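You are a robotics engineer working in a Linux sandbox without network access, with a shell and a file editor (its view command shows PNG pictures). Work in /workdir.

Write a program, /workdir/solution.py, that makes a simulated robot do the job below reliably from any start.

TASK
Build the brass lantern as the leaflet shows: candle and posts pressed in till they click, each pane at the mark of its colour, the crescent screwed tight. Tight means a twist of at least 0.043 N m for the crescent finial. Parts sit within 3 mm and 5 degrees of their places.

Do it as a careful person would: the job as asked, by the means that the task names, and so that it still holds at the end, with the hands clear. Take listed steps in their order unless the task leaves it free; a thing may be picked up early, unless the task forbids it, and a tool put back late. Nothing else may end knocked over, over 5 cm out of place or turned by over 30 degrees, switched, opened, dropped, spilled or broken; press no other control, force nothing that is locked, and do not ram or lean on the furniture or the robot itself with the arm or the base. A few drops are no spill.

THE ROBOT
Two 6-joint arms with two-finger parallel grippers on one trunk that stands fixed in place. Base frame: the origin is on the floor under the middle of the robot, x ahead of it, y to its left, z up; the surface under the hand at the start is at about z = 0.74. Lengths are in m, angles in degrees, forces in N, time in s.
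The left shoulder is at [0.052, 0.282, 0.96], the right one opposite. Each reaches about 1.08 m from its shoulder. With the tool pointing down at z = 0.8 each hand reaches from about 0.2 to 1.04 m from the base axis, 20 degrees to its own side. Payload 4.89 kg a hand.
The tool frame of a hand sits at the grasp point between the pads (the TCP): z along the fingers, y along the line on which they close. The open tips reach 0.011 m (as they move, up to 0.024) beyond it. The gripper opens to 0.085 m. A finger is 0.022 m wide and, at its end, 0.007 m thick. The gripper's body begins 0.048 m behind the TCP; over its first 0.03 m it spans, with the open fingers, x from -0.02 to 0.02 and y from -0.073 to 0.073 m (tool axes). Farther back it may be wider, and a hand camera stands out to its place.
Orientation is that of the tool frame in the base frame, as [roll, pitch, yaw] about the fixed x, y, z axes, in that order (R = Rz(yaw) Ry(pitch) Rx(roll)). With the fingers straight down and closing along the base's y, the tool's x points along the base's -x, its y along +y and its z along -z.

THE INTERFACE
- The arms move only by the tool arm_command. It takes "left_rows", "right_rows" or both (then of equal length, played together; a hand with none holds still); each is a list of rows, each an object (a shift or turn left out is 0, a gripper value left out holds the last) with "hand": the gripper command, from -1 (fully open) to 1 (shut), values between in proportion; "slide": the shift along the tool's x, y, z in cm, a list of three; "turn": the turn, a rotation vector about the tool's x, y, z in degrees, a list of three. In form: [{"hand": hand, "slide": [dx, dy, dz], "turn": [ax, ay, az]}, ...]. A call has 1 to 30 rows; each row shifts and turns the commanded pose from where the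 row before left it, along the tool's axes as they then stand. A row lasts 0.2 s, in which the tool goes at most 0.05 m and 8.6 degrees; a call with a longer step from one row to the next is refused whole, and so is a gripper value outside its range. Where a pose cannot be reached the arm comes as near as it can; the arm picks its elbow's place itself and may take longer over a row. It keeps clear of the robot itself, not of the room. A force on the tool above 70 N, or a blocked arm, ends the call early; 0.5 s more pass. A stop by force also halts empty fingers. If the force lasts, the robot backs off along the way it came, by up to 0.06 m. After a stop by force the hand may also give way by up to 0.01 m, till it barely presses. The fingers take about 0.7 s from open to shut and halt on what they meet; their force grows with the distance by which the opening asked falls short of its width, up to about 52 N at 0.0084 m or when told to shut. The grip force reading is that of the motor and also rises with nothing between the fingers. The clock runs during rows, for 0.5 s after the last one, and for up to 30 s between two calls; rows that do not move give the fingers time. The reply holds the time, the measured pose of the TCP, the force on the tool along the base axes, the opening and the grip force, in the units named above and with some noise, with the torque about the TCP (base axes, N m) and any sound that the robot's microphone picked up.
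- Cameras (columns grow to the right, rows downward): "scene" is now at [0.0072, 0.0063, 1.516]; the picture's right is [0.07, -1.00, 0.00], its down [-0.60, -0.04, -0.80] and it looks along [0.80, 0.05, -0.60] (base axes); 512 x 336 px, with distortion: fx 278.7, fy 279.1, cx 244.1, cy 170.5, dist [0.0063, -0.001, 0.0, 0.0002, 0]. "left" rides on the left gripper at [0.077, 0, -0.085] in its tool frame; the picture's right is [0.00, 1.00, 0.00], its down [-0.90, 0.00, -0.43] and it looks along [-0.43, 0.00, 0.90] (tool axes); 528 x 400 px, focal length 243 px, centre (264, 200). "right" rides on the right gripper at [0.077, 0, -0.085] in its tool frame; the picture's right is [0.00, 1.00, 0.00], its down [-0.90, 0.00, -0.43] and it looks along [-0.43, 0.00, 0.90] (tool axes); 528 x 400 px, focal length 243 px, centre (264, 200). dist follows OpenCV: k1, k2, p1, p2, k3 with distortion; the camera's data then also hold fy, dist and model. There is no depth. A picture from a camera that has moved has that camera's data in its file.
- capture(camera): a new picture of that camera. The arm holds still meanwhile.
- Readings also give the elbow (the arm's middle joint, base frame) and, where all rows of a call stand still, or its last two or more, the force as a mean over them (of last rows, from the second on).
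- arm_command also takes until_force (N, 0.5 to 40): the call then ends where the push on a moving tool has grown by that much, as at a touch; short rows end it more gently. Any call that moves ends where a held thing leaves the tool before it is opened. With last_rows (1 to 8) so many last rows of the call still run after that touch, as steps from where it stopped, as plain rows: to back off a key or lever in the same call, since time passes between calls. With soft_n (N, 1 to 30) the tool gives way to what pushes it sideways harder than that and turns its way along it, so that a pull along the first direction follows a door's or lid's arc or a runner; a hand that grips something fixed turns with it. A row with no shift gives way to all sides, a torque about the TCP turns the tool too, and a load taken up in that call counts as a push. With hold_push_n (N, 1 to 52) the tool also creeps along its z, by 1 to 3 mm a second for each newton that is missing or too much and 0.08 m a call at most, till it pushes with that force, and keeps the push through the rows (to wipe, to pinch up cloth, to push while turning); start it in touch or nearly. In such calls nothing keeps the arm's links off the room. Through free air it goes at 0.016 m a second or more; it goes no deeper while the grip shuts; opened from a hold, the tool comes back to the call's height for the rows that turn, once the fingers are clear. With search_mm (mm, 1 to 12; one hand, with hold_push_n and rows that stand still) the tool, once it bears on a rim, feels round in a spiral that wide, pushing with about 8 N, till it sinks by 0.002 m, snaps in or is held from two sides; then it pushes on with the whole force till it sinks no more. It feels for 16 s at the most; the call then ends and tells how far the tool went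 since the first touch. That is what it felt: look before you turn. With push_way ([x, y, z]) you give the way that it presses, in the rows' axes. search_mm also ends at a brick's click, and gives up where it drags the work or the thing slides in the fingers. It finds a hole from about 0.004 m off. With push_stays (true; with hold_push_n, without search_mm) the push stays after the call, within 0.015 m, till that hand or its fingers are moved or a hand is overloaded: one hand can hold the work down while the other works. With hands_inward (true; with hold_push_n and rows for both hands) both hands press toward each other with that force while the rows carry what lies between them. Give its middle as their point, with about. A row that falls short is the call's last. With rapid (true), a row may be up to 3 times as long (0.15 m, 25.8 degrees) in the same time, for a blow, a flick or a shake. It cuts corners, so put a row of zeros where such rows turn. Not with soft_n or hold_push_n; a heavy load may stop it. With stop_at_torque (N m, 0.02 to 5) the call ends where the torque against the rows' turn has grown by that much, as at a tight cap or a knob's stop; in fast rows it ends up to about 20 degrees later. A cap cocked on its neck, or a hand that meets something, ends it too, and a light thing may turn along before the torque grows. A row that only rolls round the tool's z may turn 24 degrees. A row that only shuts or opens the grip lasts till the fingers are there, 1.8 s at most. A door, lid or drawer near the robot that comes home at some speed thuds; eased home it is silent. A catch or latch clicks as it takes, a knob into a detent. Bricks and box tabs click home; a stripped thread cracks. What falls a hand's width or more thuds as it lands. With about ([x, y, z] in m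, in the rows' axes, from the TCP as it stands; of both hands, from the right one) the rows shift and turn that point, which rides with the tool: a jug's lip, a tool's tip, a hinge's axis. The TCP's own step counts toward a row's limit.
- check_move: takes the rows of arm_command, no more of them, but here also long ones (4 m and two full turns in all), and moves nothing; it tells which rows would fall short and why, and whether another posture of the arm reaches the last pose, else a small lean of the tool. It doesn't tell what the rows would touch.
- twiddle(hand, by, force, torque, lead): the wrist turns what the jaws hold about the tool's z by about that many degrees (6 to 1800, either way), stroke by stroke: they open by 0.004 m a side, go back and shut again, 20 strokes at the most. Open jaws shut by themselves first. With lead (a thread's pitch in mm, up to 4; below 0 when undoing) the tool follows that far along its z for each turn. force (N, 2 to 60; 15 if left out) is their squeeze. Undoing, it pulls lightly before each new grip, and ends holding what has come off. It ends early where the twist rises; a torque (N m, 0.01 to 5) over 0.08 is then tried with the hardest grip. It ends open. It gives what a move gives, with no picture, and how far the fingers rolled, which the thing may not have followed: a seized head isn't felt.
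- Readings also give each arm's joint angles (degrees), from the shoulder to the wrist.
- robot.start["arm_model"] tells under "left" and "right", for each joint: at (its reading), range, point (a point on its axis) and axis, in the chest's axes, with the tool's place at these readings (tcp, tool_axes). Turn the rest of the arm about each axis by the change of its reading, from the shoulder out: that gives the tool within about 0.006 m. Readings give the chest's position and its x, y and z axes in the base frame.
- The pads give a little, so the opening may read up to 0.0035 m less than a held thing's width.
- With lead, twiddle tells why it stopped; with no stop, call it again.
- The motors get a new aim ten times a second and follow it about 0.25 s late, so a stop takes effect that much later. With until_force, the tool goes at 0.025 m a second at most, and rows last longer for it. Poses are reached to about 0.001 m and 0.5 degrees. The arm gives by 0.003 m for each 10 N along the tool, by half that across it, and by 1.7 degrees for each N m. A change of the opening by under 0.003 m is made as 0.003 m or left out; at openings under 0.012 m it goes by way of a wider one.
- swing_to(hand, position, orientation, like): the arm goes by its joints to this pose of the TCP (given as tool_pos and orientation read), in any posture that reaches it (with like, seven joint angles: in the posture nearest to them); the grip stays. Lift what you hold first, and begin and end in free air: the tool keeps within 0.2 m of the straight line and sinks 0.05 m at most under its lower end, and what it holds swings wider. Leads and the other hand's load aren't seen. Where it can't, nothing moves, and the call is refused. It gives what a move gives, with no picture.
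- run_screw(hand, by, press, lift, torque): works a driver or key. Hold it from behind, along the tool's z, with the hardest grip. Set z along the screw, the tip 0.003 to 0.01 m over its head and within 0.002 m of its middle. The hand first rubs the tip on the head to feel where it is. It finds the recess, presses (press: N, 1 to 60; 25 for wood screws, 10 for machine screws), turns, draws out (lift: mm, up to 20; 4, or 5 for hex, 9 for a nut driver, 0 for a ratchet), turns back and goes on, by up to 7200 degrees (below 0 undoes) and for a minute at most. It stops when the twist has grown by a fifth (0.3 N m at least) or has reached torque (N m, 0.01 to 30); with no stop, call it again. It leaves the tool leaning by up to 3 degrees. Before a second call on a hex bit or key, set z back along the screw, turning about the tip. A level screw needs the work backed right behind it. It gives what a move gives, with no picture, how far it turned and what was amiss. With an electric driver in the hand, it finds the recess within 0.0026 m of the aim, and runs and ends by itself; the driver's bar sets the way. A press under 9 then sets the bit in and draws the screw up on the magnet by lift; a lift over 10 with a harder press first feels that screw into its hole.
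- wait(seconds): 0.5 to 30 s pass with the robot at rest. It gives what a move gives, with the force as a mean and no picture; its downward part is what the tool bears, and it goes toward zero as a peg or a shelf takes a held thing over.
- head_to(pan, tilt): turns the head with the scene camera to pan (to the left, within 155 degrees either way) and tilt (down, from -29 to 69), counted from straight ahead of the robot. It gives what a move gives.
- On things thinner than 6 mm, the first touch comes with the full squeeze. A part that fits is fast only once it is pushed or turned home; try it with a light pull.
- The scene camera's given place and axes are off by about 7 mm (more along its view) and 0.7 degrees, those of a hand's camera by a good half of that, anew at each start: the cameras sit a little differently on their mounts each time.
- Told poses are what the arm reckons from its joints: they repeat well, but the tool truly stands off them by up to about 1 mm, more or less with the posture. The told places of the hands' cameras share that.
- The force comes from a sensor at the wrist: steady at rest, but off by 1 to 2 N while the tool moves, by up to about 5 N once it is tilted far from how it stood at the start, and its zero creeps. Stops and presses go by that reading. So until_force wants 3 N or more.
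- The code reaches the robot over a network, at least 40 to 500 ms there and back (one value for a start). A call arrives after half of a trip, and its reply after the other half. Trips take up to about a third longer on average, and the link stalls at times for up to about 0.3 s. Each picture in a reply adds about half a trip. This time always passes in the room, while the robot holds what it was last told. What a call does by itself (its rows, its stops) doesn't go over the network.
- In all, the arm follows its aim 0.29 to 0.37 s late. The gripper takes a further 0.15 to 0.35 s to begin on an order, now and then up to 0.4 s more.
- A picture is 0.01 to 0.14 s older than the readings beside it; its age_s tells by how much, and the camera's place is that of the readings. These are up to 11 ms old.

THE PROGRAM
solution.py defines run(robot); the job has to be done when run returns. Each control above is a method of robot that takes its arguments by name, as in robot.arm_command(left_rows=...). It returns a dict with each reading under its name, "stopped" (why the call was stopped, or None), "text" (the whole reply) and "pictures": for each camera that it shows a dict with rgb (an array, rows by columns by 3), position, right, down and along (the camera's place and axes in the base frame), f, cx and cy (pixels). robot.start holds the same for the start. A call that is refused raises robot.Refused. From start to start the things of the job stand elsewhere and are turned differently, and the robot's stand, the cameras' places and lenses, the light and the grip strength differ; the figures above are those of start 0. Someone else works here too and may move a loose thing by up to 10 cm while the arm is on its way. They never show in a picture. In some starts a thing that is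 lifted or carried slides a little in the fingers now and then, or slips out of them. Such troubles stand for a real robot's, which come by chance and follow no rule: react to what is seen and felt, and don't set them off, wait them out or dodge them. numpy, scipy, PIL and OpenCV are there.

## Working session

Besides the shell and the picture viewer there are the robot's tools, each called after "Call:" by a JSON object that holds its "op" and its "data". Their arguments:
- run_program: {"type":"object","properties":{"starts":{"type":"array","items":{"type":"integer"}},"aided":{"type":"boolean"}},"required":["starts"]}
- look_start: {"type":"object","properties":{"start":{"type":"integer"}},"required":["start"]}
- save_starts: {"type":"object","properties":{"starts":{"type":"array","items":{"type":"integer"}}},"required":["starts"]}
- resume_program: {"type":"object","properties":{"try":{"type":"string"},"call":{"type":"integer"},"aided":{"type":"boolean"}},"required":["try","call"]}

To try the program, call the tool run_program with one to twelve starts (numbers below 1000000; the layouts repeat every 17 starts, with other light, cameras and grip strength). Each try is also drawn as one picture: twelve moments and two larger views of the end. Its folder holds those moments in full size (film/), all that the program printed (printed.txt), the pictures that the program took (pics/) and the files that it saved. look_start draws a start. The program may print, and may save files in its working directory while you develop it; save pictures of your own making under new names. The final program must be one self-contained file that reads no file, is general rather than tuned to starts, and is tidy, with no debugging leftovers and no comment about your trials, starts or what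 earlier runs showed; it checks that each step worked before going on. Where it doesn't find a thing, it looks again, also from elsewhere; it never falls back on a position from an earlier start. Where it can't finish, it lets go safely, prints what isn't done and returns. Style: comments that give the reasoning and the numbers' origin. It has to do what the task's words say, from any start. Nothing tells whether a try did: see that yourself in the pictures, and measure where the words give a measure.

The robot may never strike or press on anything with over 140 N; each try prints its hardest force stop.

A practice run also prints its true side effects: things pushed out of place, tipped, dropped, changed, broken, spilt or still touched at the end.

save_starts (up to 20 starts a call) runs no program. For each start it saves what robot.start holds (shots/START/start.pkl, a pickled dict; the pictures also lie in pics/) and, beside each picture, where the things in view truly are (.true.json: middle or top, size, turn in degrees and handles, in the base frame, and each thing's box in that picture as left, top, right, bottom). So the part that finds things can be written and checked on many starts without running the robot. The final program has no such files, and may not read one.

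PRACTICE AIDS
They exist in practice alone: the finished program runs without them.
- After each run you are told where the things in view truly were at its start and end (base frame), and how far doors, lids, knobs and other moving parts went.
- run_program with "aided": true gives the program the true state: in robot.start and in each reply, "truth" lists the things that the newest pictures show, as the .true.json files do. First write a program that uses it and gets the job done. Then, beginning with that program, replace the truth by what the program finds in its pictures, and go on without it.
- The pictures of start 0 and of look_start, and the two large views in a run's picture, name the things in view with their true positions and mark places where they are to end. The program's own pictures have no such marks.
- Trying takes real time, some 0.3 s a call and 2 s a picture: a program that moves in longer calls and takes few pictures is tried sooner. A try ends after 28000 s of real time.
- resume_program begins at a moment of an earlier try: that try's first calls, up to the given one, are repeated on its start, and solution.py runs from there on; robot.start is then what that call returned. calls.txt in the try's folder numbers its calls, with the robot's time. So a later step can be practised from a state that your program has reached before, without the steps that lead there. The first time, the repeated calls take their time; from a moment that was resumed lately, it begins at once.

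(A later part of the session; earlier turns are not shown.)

View /workdir/view/a.png

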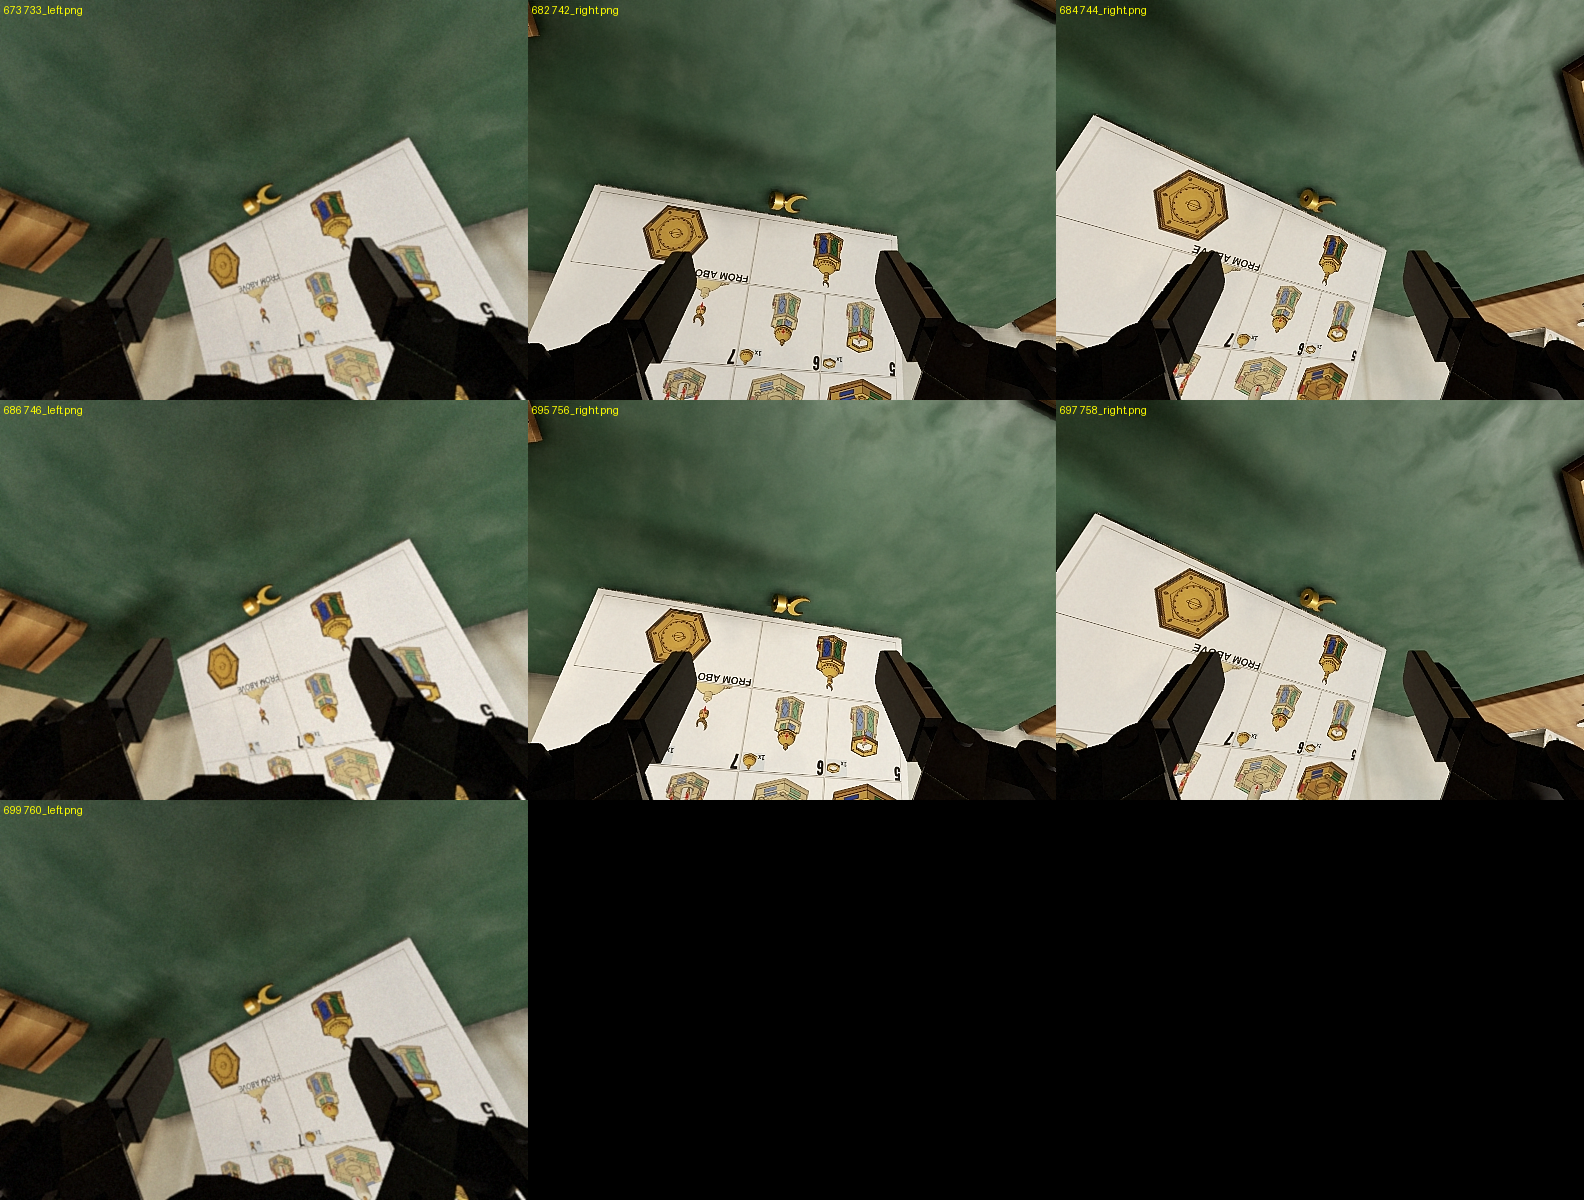

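```bash
cd /workdir; wc -l src/*.py; cat src/f_hands.py
```

```text
   288 src/a_shapes.py
   114 src/b_robot.py
   457 src/c_vision.py
   311 src/d_cell.py
   242 src/e_finder.py
   266 src/f_hands.py
   388 src/g_job.py
  2066 total


# ---------------------------------------------------------------------------------------------
# Gripping, handing over and setting down
# ---------------------------------------------------------------------------------------------

BACKED = shift(z=-0.055)  # from a grasp to where the fingers are clear of the part
CLEAR = 2.5 * MM  # the least gap on the last, guarded stretch; things are known to about 1 mm
LIFT = 0.018 + SLIDE + TIGHT  # out of a rack's 18 mm deep groove, even if the part slides in the fingers
LOW = 0.024  # a carry from which a part falls harmlessly, while the fingers would still pass over the base's rim
FLATTEST = 100  # the tool's least angle from pointing up, at a grip
TOUCH = 4  # N; the force reading wanders by up to 2 N while the tool moves


class Grasp:
    """The tool's pose in a part's frame. It is worked out in a frame with z up: the pads close on a point,
    and the fingertips reach past it until their lowest corner is down to a level."""

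    def __init__(self, axes, point, level, width, room, upright=np.eye(4)):
        self.width, self.opening = width * MM, (width + 2 * room) * MM
        corner = 11 * MM * abs(axes[2, 0]) + (self.opening / 2 + 7 * MM) * abs(axes[2, 1])
        self.overlap = min((point[2] - level - corner) / -axes[2, 2], 26 * MM)
        self.tool = inverse(upright) @ pose(point, axes[:3, :3]) @ shift(z=self.overlap - tip_reach(self.width))
        self.cost = (180 - lean_of(axes)) / 100 + abs(axes[2, 1])  # the straighter from above, the better


@lru_cache(None)
def top_grasps(kind):
    """The grasps with which a part can be put in."""
    point, level, width, room, steepest = kind.top_grip
    spins = range(0, 360, 60) if point[1] else range(0, 180, 180 if width < 6 else ROUND)
    tilts = np.linspace(-steepest, steepest, 2 * -(-steepest // 12) + 1)
    return [Grasp(turn("z", spin + flip) @ turn("y", tilt) @ DOWN,
                  carry(turn("z", spin), point) * MM, level * MM, width, room)
            for spin, flip, tilt in product(spins, (0, 180), tilts)]


def side_grasps(thing):
    """Grasps across a part that lies or leans; a pane is taken across its edges, or over one of them by its faces.
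    There are deep ones, and shallow ones for when the part lies on something."""
    if not thing.kind.side_grip or thing.period == ROUND and lean_of(thing.frame) < 15:
        return []
    (alongs, width), axis, grasps = thing.kind.side_grip, thing.frame[:3, 2], []
    across = np.cross(UP, axis) / np.hypot(*axis[:2]) if thing.period == ROUND else thing.frame[:3, 0]
    lying, ways = pose(axes=np.c_[axis, across, np.cross(axis, across)]), []
    for along, flip in product(alongs, (0, 180)):
        point, rank = carry(thing.frame, [0, 0, along * MM]), alongs.index(along)
        for roll in (0, -8, 8, -15, 15, -28, 28) if thing.period == ROUND else (0, 180):
            ways.append((lying @ turn("z", flip) @ turn("x", roll), point, width, rank))
        for roll in (90, 270) if thing.name == "pane" else ():  # near the edge, as a groove may hide the middle
            upright = lying @ turn("z", flip) @ turn("x", roll)
            ways.append((upright, point + 12 * MM * upright[:3, 2], thing.kind.top_grip[2], rank))
        if thing.name == "finial":  # short enough to be taken from end to end when it lies along something
            ways.append((turn("z", yaw_of(lying) + 90 + flip), thing.middle, thing.shape.corners[:, 2].max() / MM, 3))
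    for (upright, point, thickness, rank), tilt in product(ways, range(-70, 71, 14)):
        axes = upright @ turn("y", tilt) @ DOWN
        levels = {max(TABLE + MM, point[2] - depth * MM) for depth in (18, 9, 3.5)}
        for level in levels if lean_of(axes) > FLATTEST else ():
            grasps.append(Grasp(axes, point, level, thickness, 5.5, thing.frame))
            grasps[-1].cost += 0.3 * rank - 20 * grasps[-1].overlap
    return [grasp for grasp in grasps if grasp.overlap > MM]


def share(given, opening, grasp):
    """Whether a second hand can come to a grasp while the first holds the part."""
    first = padded(hand_balls(given, opening))
    return all(gap_between(first, padded(hand_balls(grasp.tool @ shift(z=-back), grasp.opening)), 0.01) > CLEAR
               for back in (0, 0.02))


class Hands:
    def __init__(self, cell, finder):
        self.cell, self.finder = cell, finder

    def picks(self, thing, grasps):
        """The (arm, grasp) pairs that can take a thing where it is, best first."""
        def cost(option):
            arm, tool = option[0], thing.frame @ option[1].tool
            stretch = np.linalg.norm(tool[:3, 3] - shoulder(arm.side))
            return option[1].cost + 0.2 * arm.effort(tool) + 0.6 * stretch + self.cell.whim()

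        spaces = {arm: Space(self.cell, arm, spared=[thing]) for arm in self.cell.arms if not arm.load}
        for arm, grasp in sorted(product(spaces, grasps), key=cost):
            tool, spaces[arm].floor = thing.frame @ grasp.tool, TABLE - CLEAR
            if lean_of(tool) > FLATTEST and spaces[arm].gap_at(
                    [tool, tool @ shift(z=-0.025), tool @ BACKED, shift(z=0.03) @ tool], grasp.opening) > CLEAR:
                yield arm, grasp

    def close_on(self, arm, thing, grasp):
        """Feels its way to a grasp and grips; backs off again unless the jaws then have the thing's width."""
        cell, goal = self.cell, thing.frame @ grasp.tool
        cell.glide(arm, goal @ shift(z=-0.045))
        if not cell.glide(arm, goal @ shift(z=-0.006), 0.005, until_force=TOUCH):
            cell.glide(arm, goal, 0.002, until_force=TOUCH)
        if apart(arm.tool, goal)[0] < 3 * MM:
            cell.jaws(arm, 0)
            if -3.5 * MM < arm.opening - grasp.width < 2 * MM and arm.opening > 2 * MM:  # the pads give
                # They have centred the thing and turned it square to themselves; along them it is where it was.
                x, _, z = carry(inverse(arm.tool), goal[:3, 3])
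                thing.frame = arm.tool @ shift(x, 0, z) @ inverse(grasp.tool)
                arm.hold(thing)
                return True
            cell.jaws(arm, grasp.opening)
        cell.glide(arm, arm.tool @ BACKED, 0.005)
        return False

    def pick(self, arm, thing, grasp, lift=0.03):
        cell, root = self.cell, thing.on or thing
        cell.travel(arm, thing.frame @ grasp.tool @ BACKED, grasp.opening)
        view, guess = cell.look(arm), Guess(cell.group(root), (3, 3, 0, 0, 0, 2))
        fit([guess], [view], cell.things, 9, view_spread=[0.1])
        if root.doubted or (guess.points > 25 and guess.support < SUPPORTED - 0.1):
            guess.undo()
            root.doubted = True
            raise Trouble(f"the {root.name} isn't where it was")
        if not self.close_on(arm, thing, grasp):
            thing.doubted = root.doubted = True
            raise Trouble(f"the grip missed the {thing.name}")
        while root is not thing and lift < LIFT and arm.reaches(shift(z=lift + 4 * MM) @ arm.tool):
            lift += 2 * MM
        cell.glide(arm, shift(z=lift) @ arm.tool, 0.006)

    def drag(self, thing):
        """Draws a low part toward open cloth with the shut fingertips lightly on it; tells whether it could."""
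        cell, skin = self.cell, carry(thing.frame, thing.shape.skin)
        top = skin[np.argmax(skin[:, 2] - 0.3 * np.linalg.norm((skin - thing.middle)[:, :2], axis=1))]
        room, touches = TableMap.distance_to([other for other in cell.things if other is not thing]), []
        for arm in cell.arms:
            space = Space(cell, arm, spared=[thing])
            space.floor = TABLE - CLEAR
            for tilt, spin in product(range(-60, 61, 15), range(0, 360, 20)):
                from_tip = shift(0.011 * np.sign(tilt), 0, -tip_reach(0))  # tilted fingers touch with an edge
                tool = shift(*top) @ turn("z", spin) @ turn("y", tilt) @ DOWN @ from_tip
                if not arm.load and top[2] < TABLE + 0.06 and space.gap_at([tool, shift(z=0.03) @ tool], 0) > CLEAR:
                    touches.append((abs(tilt) / 100 + 0.2 * arm.effort(tool) + cell.whim(), space, tool))
        room = cv2.dilate(room, np.ones((5, 5)))  # it may brush along what it lies against
        ways = [np.r_[spot - thing.middle[:2], 0] for spot in self.finder.clear_spots(thing, thing.middle[:2])]
        if thing.period == ROUND:  # across its axis it would roll out from under the fingers
            ways = [thing.frame[:3, 2] * [1, 1, 0] * (way @ thing.frame[:3, 2]) for way in ways]
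        for way in (way * min(1, 0.1 / np.linalg.norm(way)) for way in ways if np.linalg.norm(way) > 0.04):
            shifts = [shift(*share * way) for share in np.linspace(0, 1, 9)]
            overlaps = [(room[TableMap.cells(carry(step, skin))] == 0).sum() for step in shifts]
            for _, space, tool in sorted(touches, key=lambda touch: touch[0]) if max(overlaps) == overlaps[0] else ():
                if space.gap_at([step @ tool for step in shifts], 0) > CLEAR:
                    arm, thing.doubted = space.arm, True
                    cell.jaws(arm, 0)
                    cell.travel(arm, shift(z=0.03) @ tool)
                    if cell.glide(arm, shift(z=-0.003) @ tool, 0.003, until_force=TOUCH):
                        cell.glide(arm, shift(*way) @ arm.tool, 0.005,
                                   hold_push_n=TOUCH, push_way=(-arm.tool[2, :3]).tolist())
                    cell.glide(arm, shift(z=0.03) @ arm.tool, 0.005)
                    return True
        return False

    def let_go(self, arm, opening):
        """The jaws first open a crack and wait, which catches a part that the pads have set swaying."""
        arm.load = None
        self.cell.command(arm, [jaw_row(min(arm.opening + 4.6 * MM, opening))] + 3 * STILL)
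        self.cell.jaws(arm, opening)
        self.cell.glide(arm, arm.tool @ BACKED)

    def measure(self, arm, reference, rough, lantern=None):
        """Finds how the load sits in the hand from both cameras, in the frame that the reference arm reckons with,
        and tells whether it was made out. The pads centre it and keep it square to themselves. Most often it is
        still as it was gripped; else it has slid, which it can do only downward, or has swung between the pads."""
        cell, thing = self.cell, arm.load
        views, pivot = [cell.look(reference), cell.look(reference.other)], arm.tool @ shift(z=0.012)
        if lantern and lantern.doubted:
            raise Trouble("the base has been moved")
        expected, trials = arm.tool @ (arm.gripped if rough else arm.in_hand), []
        starts = [(0, 0, (1, 1, 0.7, 3, 4, 6) if rough else (0.7, 0.7, 0.7, 0.4, 0.4, 1))]
        if rough:
            starts += [(slide, 0, (2, 1, 3, 3, 6, 6)) for slide in (5, 12, 19)]
            starts += [(0, swing, (3, 1, 3, 3, 6, 6)) for swing in (-10, 10, -20, 20, -32, 32)]
        flat = (1, 0.4, 1, 0.2, 1, 0.1) if arm.opening < 6 * MM else 1  # a flat part lies quite flat on the pads
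        for slide, swing, spread in starts:
            thing.frame = shift(z=-slide * MM) @ pivot @ turn("y", swing) @ inverse(pivot) @ expected
            guess = Guess([thing], np.multiply(spread, flat), pivot)
            others = [Guess(cell.group(lantern), (2, 2, 0, 0, 0, 1))] if lantern else []
            fit([guess] + others, views, cell.things, 8 if rough else 4, view_spread=[0.1, 1.2])
            rise = (thing.frame @ inverse(expected) @ pivot)[2, 3] - pivot[2, 3]
            odds = 1 if not trials else 0.97 if rise < -MM else 0.8
            trials.append((odds * guess.merit, guess.points > 25 and guess.support < SUPPORTED - 0.1, thing.frame))
        _, belied, frame = max(trials, key=lambda trial: trial[0])
        thing.frame = expected if belied else frame
        arm.in_hand = inverse(arm.tool) @ thing.frame
        return not belied

    def meeting(self, giver, thing, given, grasp):
        """A pose of the part at which the hands can meet in a V: low, and over a clear part of the table."""
        taker, one, other = giver.other, given[:3, 2], grasp.tool[:3, 2]
        up, across = -(one + other) / np.linalg.norm(one + other), (one - other) / np.linalg.norm(one - other)
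        vee = inverse(pose(thing.shape.middle, np.c_[np.cross(across, up), across, up]))
        spaces = [Space(self.cell, arm, spared=[thing]) for arm in (giver, taker)]
        spots = [(x, y) for x, y in self.finder.clear_spots(thing, (0.72, 0), pitch=16) if x < 0.9 and abs(y) < 0.3]
        options = product(enumerate(spots), (0.1, 0.14, 0.19, 0.25), (0, -35, 35), (0, -20, 20))

        def cost(option):
            (rank, _), height, yaw, lean = option
            return rank / 150 + height + (abs(yaw) + abs(lean)) / 1000 + 0.3 * self.cell.whim()

        for (_, (x, y)), height, yaw, lean in sorted(options, key=cost):
            place = shift(x, y, TABLE + height) @ turn("z", yaw) @ turn("y", lean)
            frame = place @ turn("z", 90 - 90 * giver.side) @ vee
            tools = [[tool, tool @ BACKED] for tool in (frame @ given, frame @ grasp.tool)]
            if (all(arm.reaches(tool) for arm, pair in zip((giver, taker), tools) for tool in pair)
                    and all(space.gap_at(pair, 0.06) > 0.02 for space, pair in zip(spaces, tools))):
                return frame
        return None

    def hand_over(self, giver, grasp, frame):
        cell, taker, thing = self.cell, giver.other, giver.load
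        cell.travel(giver, frame @ inverse(giver.in_hand))
        cell.travel(taker, thing.frame @ grasp.tool @ BACKED, grasp.opening)
        if not self.measure(giver, taker, rough=True) or not share(inverse(giver.in_hand), giver.opening, grasp):
            raise Trouble(f"the {thing.name} has shifted in the {giver.name} hand")
        if not self.close_on(taker, thing, grasp):
            raise Trouble(f"the {taker.name} hand missed the {thing.name}")
        self.let_go(giver, giver.opening + 0.016)

    def rack_places(self, arm):
        """The load's two handiest places in its rack from which it can be taken again from above, each with
        a feel to both sides, as a berth has less than 1 mm to spare."""
        thing, places = arm.load, []

        def effort(place):
            return arm.effort(place @ inverse(arm.in_hand))

        for stand, berth in self.cell.vacant(thing):
            tools = [berth @ grasp.tool @ BACKED for grasp in top_grasps(thing.kind)]
            reached = any(either.reaches(tool) for either in self.cell.arms for tool in tools)
            if reached and stand is not self.finder.base:
                turns = [berth @ turn("z", angle) for angle in range(0, 360, thing.period)]
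                places.append((stand, min(turns, key=effort)))
        places.sort(key=lambda place: effort(place[1]))
        return [(stand, place @ shift(y=feel * MM)) for stand, place in places[:2] for feel in (0, 1, -1)]

    def set_down(self, arm, spots):
        """Sets the load in its rack if it has one, else lays it on the first of the spots that is in reach."""
        cell, thing = self.cell, arm.load
        space, weight, opening = Space(cell, arm), 12 if thing.name == "base" else 0, arm.opening + 0.011
        laid = thing.laid(-arm.tool[:3, 2])
        balls = hand_balls(laid @ inverse(arm.in_hand), arm.opening)
        proud = max(TABLE - (balls[:, 2] - balls[:, 3]).min(), 0)  # how far the fingertips stand below the load
        places = [(None, shift(*(spot - thing.middle[:2]), proud) @ laid) for spot in spots if proud < 0.02]
        for rack, place in self.rack_places(arm) + places:
            down = place @ inverse(arm.in_hand)
            above = shift(z=0.032 if rack else LOW + 2 * proud) @ down
            if (space.gap_at([above], opening, arm.cargo()) > TIGHT
                    and space.gap_at([down, down @ BACKED], opening) > -CLEAR):
                # Low and straight if that is clear, so that a slip does no harm.
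                way = line(arm.tool, above, 0.01)
                if Space(cell, arm, beside=arm.other.balls()).gap_at(way, arm.opening, arm.cargo()) > TIGHT - 2 * MM:
                    cell.glide(arm, above, 0.02)
                else:
                    cell.travel(arm, above)
                cell.trim(arm, above, arm.in_hand[:3, 3])
                cell.glide(arm, shift(z=-0.004 - weight * GIVE_ALONG) @ down, 0.0015, until_force=TOUCH + weight / 2)
                if rack and arm.tool[2, 3] > down[2, 3] + 0.008:  # it stands on the rack's top
                    cell.glide(arm, above, 0.005)
                    continue
                self.let_go(arm, opening)
                thing.on, thing.frame = rack, place
                thing.doubted = not weight  # a light part may rock or roll as the jaws open
                return
        raise Trouble(f"there is no place to set the {thing.name} down")
```

```bash
cd /workdir; cat src/g_job.py
```

```text
# ---------------------------------------------------------------------------------------------
# The job
# ---------------------------------------------------------------------------------------------

# Where the parts' feet end up in the base's frame, felt by the hands on the finished lantern.
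CANDLE_SEAT, CROWN_SEAT, DOME_SEAT, FINIAL_SEAT = (shift(z=mm * MM) for mm in (12.5, 108, 113.8, 187.8))
POST_SEATS = [turn("z", 60 * corner) @ shift(SOCKET_RADIUS, 0, 14.5 * MM) for corner in range(6)]
PANE_SEATS = [turn("z", 30 + 60 * side) @ shift(SLOT_RADIUS, 0, 12 * MM) @ turn("z", 90) for side in range(6)]
SCREWING = {"hold_push_n": 2, "stop_at_torque": 0.08}  # a light push; the running thread takes under half this twist
TIGHT_TWIST = 0.1  # the 0.043 N m asked, with twice the sensor's noise and drift of 0.03 to spare
WORK_PLACE = (0.69, 0)  # both hands reach it from straight above, even at the finial's height
# Where to feel for a place that a part has missed (mm, mm, degrees); the lead-ins are over 1 mm wide.
FEELS = [(0, 0, 0), (0, 0, 2.5), (0, 0, -2.5), (1.3, 0, 0), (-1.3, 0, 0), (0, 1.3, 0), (0, -1.3, 0), (0, 0, 5),
         (0, 0, -5), (2.5, 0, 0), (-2.5, 0, 0), (1.3, 2.2, 0), (-1.3, -2.2, 0), (-1.3, 2.2, 0), (1.3, -2.2, 0)]
TRIES = 14


class Job:
    def __init__(self, robot):
        self.cell = Cell(robot)
        self.finder = Finder(self.cell)
        self.hands = Hands(self.cell, self.finder)
        self.base = self.finder.base
        self.to_do = ["base", "candle", "posts", "panes", "crown", "dome", "finial"]

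    def persist(self, step, *args):
        """Repeats a step until it works; each try begins from what the last one left."""
        for self.cell.setbacks in range(TRIES):
            try:
                self.finder.clear_doubts()
                return step(*args)
            except Trouble as trouble:
                if self.cell.setbacks == TRIES - 1 or isinstance(trouble, (Lost, BoxedIn)):
                    raise
                print(f"Trying again: {trouble}.")

    def build(self):
        finder, loose = self.finder, self.finder.loose
        finder.survey()
        self.persist(self.place_base)
        self.persist(finder.calibrate)
        self.done("base")
        self.add(loose["candle"], CANDLE_SEAT)
        self.done("candle")
        self.add_all(finder.posts, POST_SEATS, [None] * 6)
        self.done("posts")
        self.add_all(finder.panes, PANE_SEATS, finder.marks)
        self.done("panes")
        for name, seat in (("crown", CROWN_SEAT), ("dome", DOME_SEAT), ("finial", FINIAL_SEAT)):
            self.add(loose[name], seat)
            self.done(name)

    def add_all(self, parts, seats, marks):
        """Empties a rack: its near row first, into the seats farthest from it, so that the hand passes over little.
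        A part that the others box in comes last."""
        rack, last = np.mean([part.middle for part in parts], 0), []
        free = sorted(range(len(seats)), key=lambda k: -np.linalg.norm((self.base.frame @ seats[k])[:3, 3] - rack))
        for part in sorted(parts, key=lambda part: part.middle[0]):
            side = next(side for side in free if marks[side] == part.colour)
            free.remove(side)
            try:
                self.add(part, seats[side])
            except BoxedIn:
                last.append((part, seats[side]))
        for part, seat in last:
            self.persist(self.install, part, seat)

    def add(self, thing, seat):
        thing.berths.append((self.base, seat))
        self.persist(self.install, thing, seat)

    def done(self, step):
        self.to_do.remove(step)
        print(f"Done: {step}.")

    def place_base(self):
        """Sets the base where both hands reach it and there is room round it, if need be by moving loose parts."""
        finder, loose = self.finder, list(self.finder.loose.values())
        spot = finder.clear_spots(self.base, WORK_PLACE, movable=loose)[0]
        site = Thing("base", on_table(*spot, yaw_of(self.base.frame)))
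        for thing in loose:
            nearest = np.linalg.norm(carry(thing.frame, thing.shape.skin)[:, :2] - spot, axis=1).min()
            if self.cell.holder(thing) or nearest < 0.1 + 0.03 * (thing.name == "dome"):
                self.move(thing, finder.clear_spots(thing, thing.middle[:2], planned=[site]))
                finder.clear_doubts()
        if self.cell.holder(self.base) or apart(self.base.frame, site.frame)[0] > 0.025:
            self.move(self.base, [spot] + finder.clear_spots(self.base, spot))

    def move(self, thing, spots):
        if not self.cell.holder(thing):
            arm, grasp = next(self.hands.picks(thing, top_grasps(thing.kind) + side_grasps(thing)), (None, None))
            if not arm:
                if any(other.kind is thing.kind and other.on not in (None, self.base)
                       and 0 < np.linalg.norm(other.middle - thing.middle) < 0.15 for other in self.cell.things):
                    raise BoxedIn(f"the {thing.name} is boxed in")
                if thing.kind.depth and not thing.on and self.hands.drag(thing):
                    raise Trouble(f"the {thing.name} had to be drawn into the open")
                raise Trouble(f"no hand can grip the {thing.name}")
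            self.hands.pick(arm, thing, grasp, lift=LOW)
        self.hands.set_down(self.cell.holder(thing), spots)

    def approach(self, arm, thing, in_hand, seat):
        """The seat, turned as suits the arm, and the way from it to where the part is shown to the cameras.
        None if the hand has no room there."""
        kind, space = thing.kind, Space(self.cell, arm, spared=[thing])
        width, room, cargo = kind.top_grip[2] * MM, kind.top_grip[3] * MM, carry(in_hand, thing.shape.coarse_skin)

        def tool_for(turned):
            return self.base.frame @ turned @ inverse(in_hand)

        def cost(turned):
            roll = arm.side * joints_for(arm.side, tool_for(turned))[5]
            return abs(roll + 140) if kind.name == "finial" else arm.effort(tool_for(turned)) + abs(roll) / 400

        for turned in sorted((seat @ turn("z", angle) for angle in range(0, 360, kind.period)), key=cost):
            tool = tool_for(turned)
            way_out = [tool, tool @ shift(z=-0.02), tool @ BACKED]
            if lean_of(tool) > 135 and space.gap_at(way_out, width + 2 * room) > CLEAR:
                outward = self.base.frame[:3, :2] @ seat[:2, 3] if seat[:2, 3].any() else -tool[:3, 0] * [1, 1, 0]
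                for aside, above in ((kind.aside, 0.02), (0.6 * kind.aside, 0.03), (0, 0.04)):
                    away = shift(*(aside * outward / np.linalg.norm(outward) + (kind.depth + above) * UP))
                    if space.gap_at([away @ tool], width, cargo) > (TIGHT if aside else 0):
                        return turned, away
        return None

    def handing(self, giver, thing, given, opening, seat):
        """A grasp for the other hand and a pose for handing over, or None."""
        grasps = [grasp for grasp in top_grasps(thing.kind) if grasp.cost < 0.05 and share(given, opening, grasp)]
        # Best with the taker's jaws square to the giver's.
        for grasp in sorted(grasps, key=lambda grasp: round(abs(grasp.tool[:3, 1] @ given[:3, 1]), 1))[:4]:
            if self.approach(giver.other, thing, inverse(grasp.tool), seat):
                frame = self.hands.meeting(giver, thing, given, grasp)
                if frame is not None:
                    return grasp, frame
        return None

    def take(self, thing, seat):
        """Gets a part into a hand that can put it in: directly, by way of the other hand, or from a better place."""
        hands = self.hands
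        for arm, grasp in hands.picks(thing, top_grasps(thing.kind)):
            if self.approach(arm, thing, inverse(grasp.tool), seat):
                return hands.pick(arm, thing, grasp)
        for arm, grasp in hands.picks(thing, side_grasps(thing)):
            if self.handing(arm, thing, grasp.tool, grasp.width, seat):
                return hands.pick(arm, thing, grasp)
        self.move(thing, self.finder.clear_spots(thing, WORK_PLACE))
        raise Trouble(f"the {thing.name} had to be moved to where it can be gripped well")

    def install(self, thing, seat):
        cell = self.cell
        if not thing.home:
            if cell.holder(thing) and cell.holder(thing).attempts > 2:
                self.put_back(cell.holder(thing))
                raise Trouble(f"the {thing.name} is to be gripped anew")
            if not cell.holder(thing):
                self.take(thing, seat)
            arm = cell.holder(thing)
            arm.attempts += 1
            if not self.approach(arm, thing, arm.in_hand, seat):
                handing = self.handing(arm, thing, inverse(arm.in_hand), arm.opening, seat)
                if not handing:
                    self.put_back(arm)
                    raise Trouble(f"the {thing.name} can't be put in as it is held")
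                self.hands.hand_over(arm, *handing)
                arm.other.attempts += 1
            self.insert(cell.holder(thing), thing, seat)
        if thing.kind.press and not thing.clicked:
            self.push_home(thing)
        self.check(thing)

    def watch(self, arm, tools):
        """Brings the other hand's camera to where it adds most to the arm's own, clear of the arm's coming poses.
        The load will be measured at the first two of them."""
        cell, watcher, thing = self.cell, arm.other, arm.load
        swept = np.vstack([arm.balls(tool, arm.opening + 0.02) for tool in tools])
        space = Space(cell, watcher, spared=[thing], beside=swept)
        point = np.mean([(tool @ arm.in_hand)[:3, 3] for tool in tools[:2]], 0) + 0.03 * UP
        stations = [watcher.tool]
        for heading, tilt, distance in product((0, 30, 60, 90, 115), (20, 35), (0.23, 0.29, 0.35)):
            stations.append(viewpoint(point, heading * watcher.side, tilt, distance))
        stations = [station for station in stations if space.gap_at([station], FULL_OPENING) > 0.015]
        costs = np.array([0.25 * watcher.effort(station) + cell.whim() for station in stations])
        for tool in tools[:2]:
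            thing.frame = tool @ arm.in_hand
            own = evidence(Sight(arm.eye, tool, arm.balls(tool)), thing, cell.things)
            for k, station in enumerate(stations):
                sight = Sight(watcher.eye, station, np.vstack([arm.balls(tool), watcher.balls(station, FULL_OPENING)]))
                costs[k] += 0.5 * vagueness(own + evidence(sight, thing, cell.things), thing)
        thing.frame = arm.tool @ arm.in_hand
        for k in np.argsort(costs):
            if k == 0 and stations[0] is watcher.tool or cell.go(watcher, stations[k]):
                if watcher.opening < FULL_OPENING - 3 * MM:
                    cell.jaws(watcher, FULL_OPENING)
                return
        cell.park(watcher)

    def insert(self, arm, thing, seat):
        """Measures the load beside its place and again just over it, lowers it in, and lets go."""
        cell, hands, kind = self.cell, self.hands, thing.kind
        approach = self.approach(arm, thing, arm.in_hand, seat)
        if not approach:
            raise Trouble(f"the {thing.name} can't be put in as it is held")
        (seat, away), poised = approach, shift(z=kind.depth + 0.006)

        def tool_at(offset, feel=np.eye(4)):
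            return offset @ self.base.frame @ seat @ feel @ inverse(arm.in_hand)

        cell.travel(arm, tool_at(away))
        self.watch(arm, [arm.tool, tool_at(poised), tool_at(np.eye(4)), tool_at(np.eye(4)) @ BACKED])
        if not hands.measure(arm, arm, True, self.base) and arm.attempts < 3:  # in the end the touch has to tell
            raise Trouble(f"the {thing.name} can't be made out in the hand")
        cell.glide(arm, tool_at(away))
        if cell.glide(arm, tool_at(poised), 0.005, until_force=TOUCH):
            cell.glide(arm, tool_at(away), 0.005)
            raise Trouble(f"the {thing.name} met something on the way to its place")
        hands.measure(arm, arm, False, self.base)
        if kind.name == "finial":
            cell.travel(arm.other, arm.other.retreat)  # the screwing hand's camera will swing all round
            self.start_thread(arm, tool_at(poised))
            self.screw(arm)
        else:
            # A first miss more likely comes of a slide in the fingers, which calls for measuring anew.
            feels = [shift(x * MM, y * MM) @ turn("z", twist) for x, y, twist in FEELS[:1 if arm.attempts < 2 else None]
                     if kind.period != ROUND or not twist]
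            self.sink(arm, [(tool_at(poised, feel), tool_at(np.eye(4), feel)) for feel in feels])
            thing.frame = self.base.frame @ seat
        thing.on = self.base
        hands.let_go(arm, (kind.top_grip[2] + 2 * kind.top_grip[3]) * MM)

    def sink(self, arm, ways):
        """Tries the ways, each a poised and a seated tool pose, until the load goes in."""
        cell, thing = self.cell, arm.load
        for poised, seated in ways:
            cell.trim(arm, poised, arm.in_hand[:3, 3])
            thing.home, thing.clicked = self.press(arm, seated, bool(thing.kind.press))
            if thing.home:
                return
            cell.glide(arm, shift(z=max(poised[2, 3] - arm.tool[2, 3], 0.005)) @ arm.tool, 0.004)
        cell.glide(arm, shift(z=0.012) @ arm.tool, 0.004)
        raise Trouble(f"the {thing.name} didn't go in")

    def press(self, arm, seated, clicks):
        """Lowers the tool toward its seated pose, giving way sideways. Tells whether the part got down into
        its place, and whether it clicked."""
        cell = self.cell
        cell.command(arm, STILL)
        rest, cell.heard = arm.force, []
        cell.glide(arm, shift(z=-0.002) @ seated, 0.0012, until_force=TOUCH)
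        cell.command(arm, STILL)
        for _ in range(30):
            push, height = arm.force - rest, arm.tool[2, 3] - seated[2, 3]
            clicked = any("snap" in sound for sound in cell.heard)
            # Heights are known to about 2 mm, an unclicked part stands 1.5 mm high, and the rims are 8 to 16 mm up.
            # A click takes up to 45 N; on a rim 8 N are enough to know.
            down = height < (5.5 if clicks else 3) * MM and push[2] > 2
            if (clicked or push[2] > 48 if clicks else down) or height < -0.01 or push[2] > 8 and not down:
                break
            sideways = np.clip(GIVE_ACROSS * push[:2], -MM, MM) * (abs(push[:2]) > 1)
            sink = 2.5 if push[2] < 1 else 1.8 if clicks and down else 1
            cell.follow(arm, [shift(*sideways, -sink * MM) @ arm.tool], settle=True)
        push = arm.force - rest
        cell.follow(arm, [shift(*GIVE_ACROSS * push[:2], GIVE_ALONG * max(push[2] - 1.5, 0)) @ arm.tool], settle=True)
        return down or clicked, clicked

    def push_home(self, thing):
        """Presses a part in with the fingertips on its shoulder, for when it slides in the grip before it clicks."""
        cell, (level, opening) = self.cell, thing.kind.press
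        grasps = [Grasp(turn("z", spin) @ turn("y", tilt) @ DOWN, (0, 0, (level + 0.5) * MM), level * MM, opening, 7)
                  for spin, tilt in product(range(0, 360, ROUND), (0, 12, -12))]
        arm, grasp = next(self.hands.picks(thing, grasps), (None, None))
        if not arm:
            raise Trouble(f"no hand can press on the {thing.name}")
        seated = thing.frame @ grasp.tool
        cell.travel(arm, seated @ BACKED, grasp.opening)
        cell.glide(arm, seated @ shift(z=-0.004), 0.005, until_force=TOUCH)
        cell.jaws(arm, opening * MM)
        thing.clicked = self.press(arm, seated, True)[1]
        cell.glide(arm, arm.tool @ shift(z=-0.003))
        self.hands.let_go(arm, grasp.opening)
        if not thing.clicked:
            raise Trouble(f"the {thing.name} didn't click")

    def check(self, thing):
        """Makes sure by both cameras, in doubt from more sides, that the part is where it was felt to go in."""
        cell, within = self.cell, inverse(self.base.frame) @ thing.frame

        def astray():
            return np.linalg.norm(thing.middle - carry(self.base.frame @ within, thing.shape.middle)) > 4.5 * MM

        lantern = Guess([other for other in cell.group(self.base) if other is not thing], (2, 2, 0, 0, 0, 1))
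        part = Guess([thing], (1, 1, 1, 2, 2, 3), shift(*thing.frame[:3, 3]))
        fit([part, lantern], [cell.look(arm) for arm in cell.arms], cell.things, 6)
        if thing.clicked:
            thing.frame = self.base.frame @ within
        elif thing.name != "finial" and part.points > 40 and (astray() or part.support < 0.25):
            thing.home, thing.doubted = False, True
            self.finder.clear_doubts()
            if thing.on is not self.base or astray():
                raise Trouble(f"the {thing.name} isn't seen in its place")
            thing.home = True

    def start_thread(self, arm, poised):
        """Sets the nut on the stud. It takes the thread 2.3 mm below the stud's top, which is less than its height
        in the hand is known to. So the top is felt first with the nut's flat underside, half way out to its edge."""
        cell = self.cell

        def touch(above):
            cell.trim(arm, above, arm.in_hand[:3, 3])
            cell.glide(arm, shift(z=-0.025) @ arm.tool, 0.0012, until_force=TOUCH)
            cell.command(arm, 2 * STILL, hold_push_n=3)  # the same push each time, so that the heights compare
            return arm.tool[2, 3]

        top = touch(poised @ shift(y=7 * MM))
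        cell.glide(arm, shift(z=0.004) @ arm.tool)
        if touch(shift(z=arm.tool[2, 3] - poised[2, 3]) @ poised) > top - 1.2 * MM:
            cell.command(arm, STILL, hold_push_n=3, search_mm=6)
        if arm.tool[2, 3] > top - 1.2 * MM:
            cell.glide(arm, shift(z=0.025) @ arm.tool, 0.004)
            raise Trouble("the finial didn't find the stud")

    def screw(self, arm):
        """Turns the finial down with a light push till it is tight. If it tightens too soon, or not at all,
        it has not taken the thread well and is taken off again."""
        cell, finial = self.cell, arm.load
        stud = shift(*finial.frame[:3, 3])
        # The first stroke is long and goes round the nut's own axis, so that it sits firmly before the hand lets go.
        turns = [stud @ turn("z", -angle) @ inverse(stud) @ arm.tool for angle in np.arange(7, 130 - arm.roll, 7)]
        strokes, untwisted = 0, arm.torque[2]
        stopped = cell.follow(arm, turns, **SCREWING)
        while not (stopped and self.is_tight(arm, untwisted)) and strokes < 24:
            if arm.roll > 110:
                self.regrip(arm, stud, -1)
                strokes, untwisted = strokes + 1, arm.torque[2]
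            stopped = cell.command(arm, [{"turn": [0, 0, 10]}] * max(round((130 - arm.roll) / 10), 1), **SCREWING)
        # A sound thread takes 11 half turns after the first stroke.
        if 6 < strokes < 24:
            finial.home = True
            return
        for _ in range(strokes + 3 if strokes < 24 else 0):
            if arm.roll < 0:
                self.regrip(arm, stud, 1)
            cell.command(arm, [{"turn": [0, 0, -10]}] * 15, hold_push_n=1)
        cell.glide(arm, shift(z=0.02) @ arm.tool, 0.004)
        raise Trouble("the finial didn't run down its thread")

    def regrip(self, arm, stud, way):
        """The open jaws roll by half a turn, come upright over the stud, and meet the crescent's faces again."""
        cell, finial, arm.load = self.cell, arm.load, None
        cell.jaws(arm, 0.045)
        upright = shift(*stud[:2, 3], arm.tool[2, 3]) @ turn("z", yaw_of(arm.tool @ DOWN)) @ DOWN
        cell.command(arm, [{"turn": [0, 0, 20 * way]}] * 9)
        cell.glide(arm, upright @ turn("z", 180))
        finial.frame = arm.tool @ inverse(top_grasps(finial.kind)[0].tool)
        arm.hold(finial)
        cell.jaws(arm, 0)

    def is_tight(self, arm, untwisted):
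        """Inches on through the dome's play. The twist is read at rest, and counted from the reading at the grip."""
        for _ in range(18):
            self.cell.command(arm, [{"turn": [0, 0, 1]}] + STILL)
            if arm.torque[2] - untwisted > TIGHT_TWIST:
                return True
        return False

    def put_back(self, arm):
        self.hands.set_down(arm, self.finder.clear_spots(arm.load, arm.load.middle[:2]))

    def stand_clear(self):
        """Sets down whatever is still held, and takes both hands away from the work."""
        failures = (Trouble, self.cell.robot.Refused)
        for arm in self.cell.arms:
            with suppress(*failures):
                if arm.load:
                    self.put_back(arm)
        for arm in self.cell.arms:
            with suppress(*failures):
                self.cell.park(arm)


def run(robot):
    job = Job(robot)
    try:
        job.build()
    except (Trouble, robot.Refused) as trouble:
        print(f"Giving up: {trouble}. Not done: {', '.join(job.to_do)}.")
    job.stand_clear()
```

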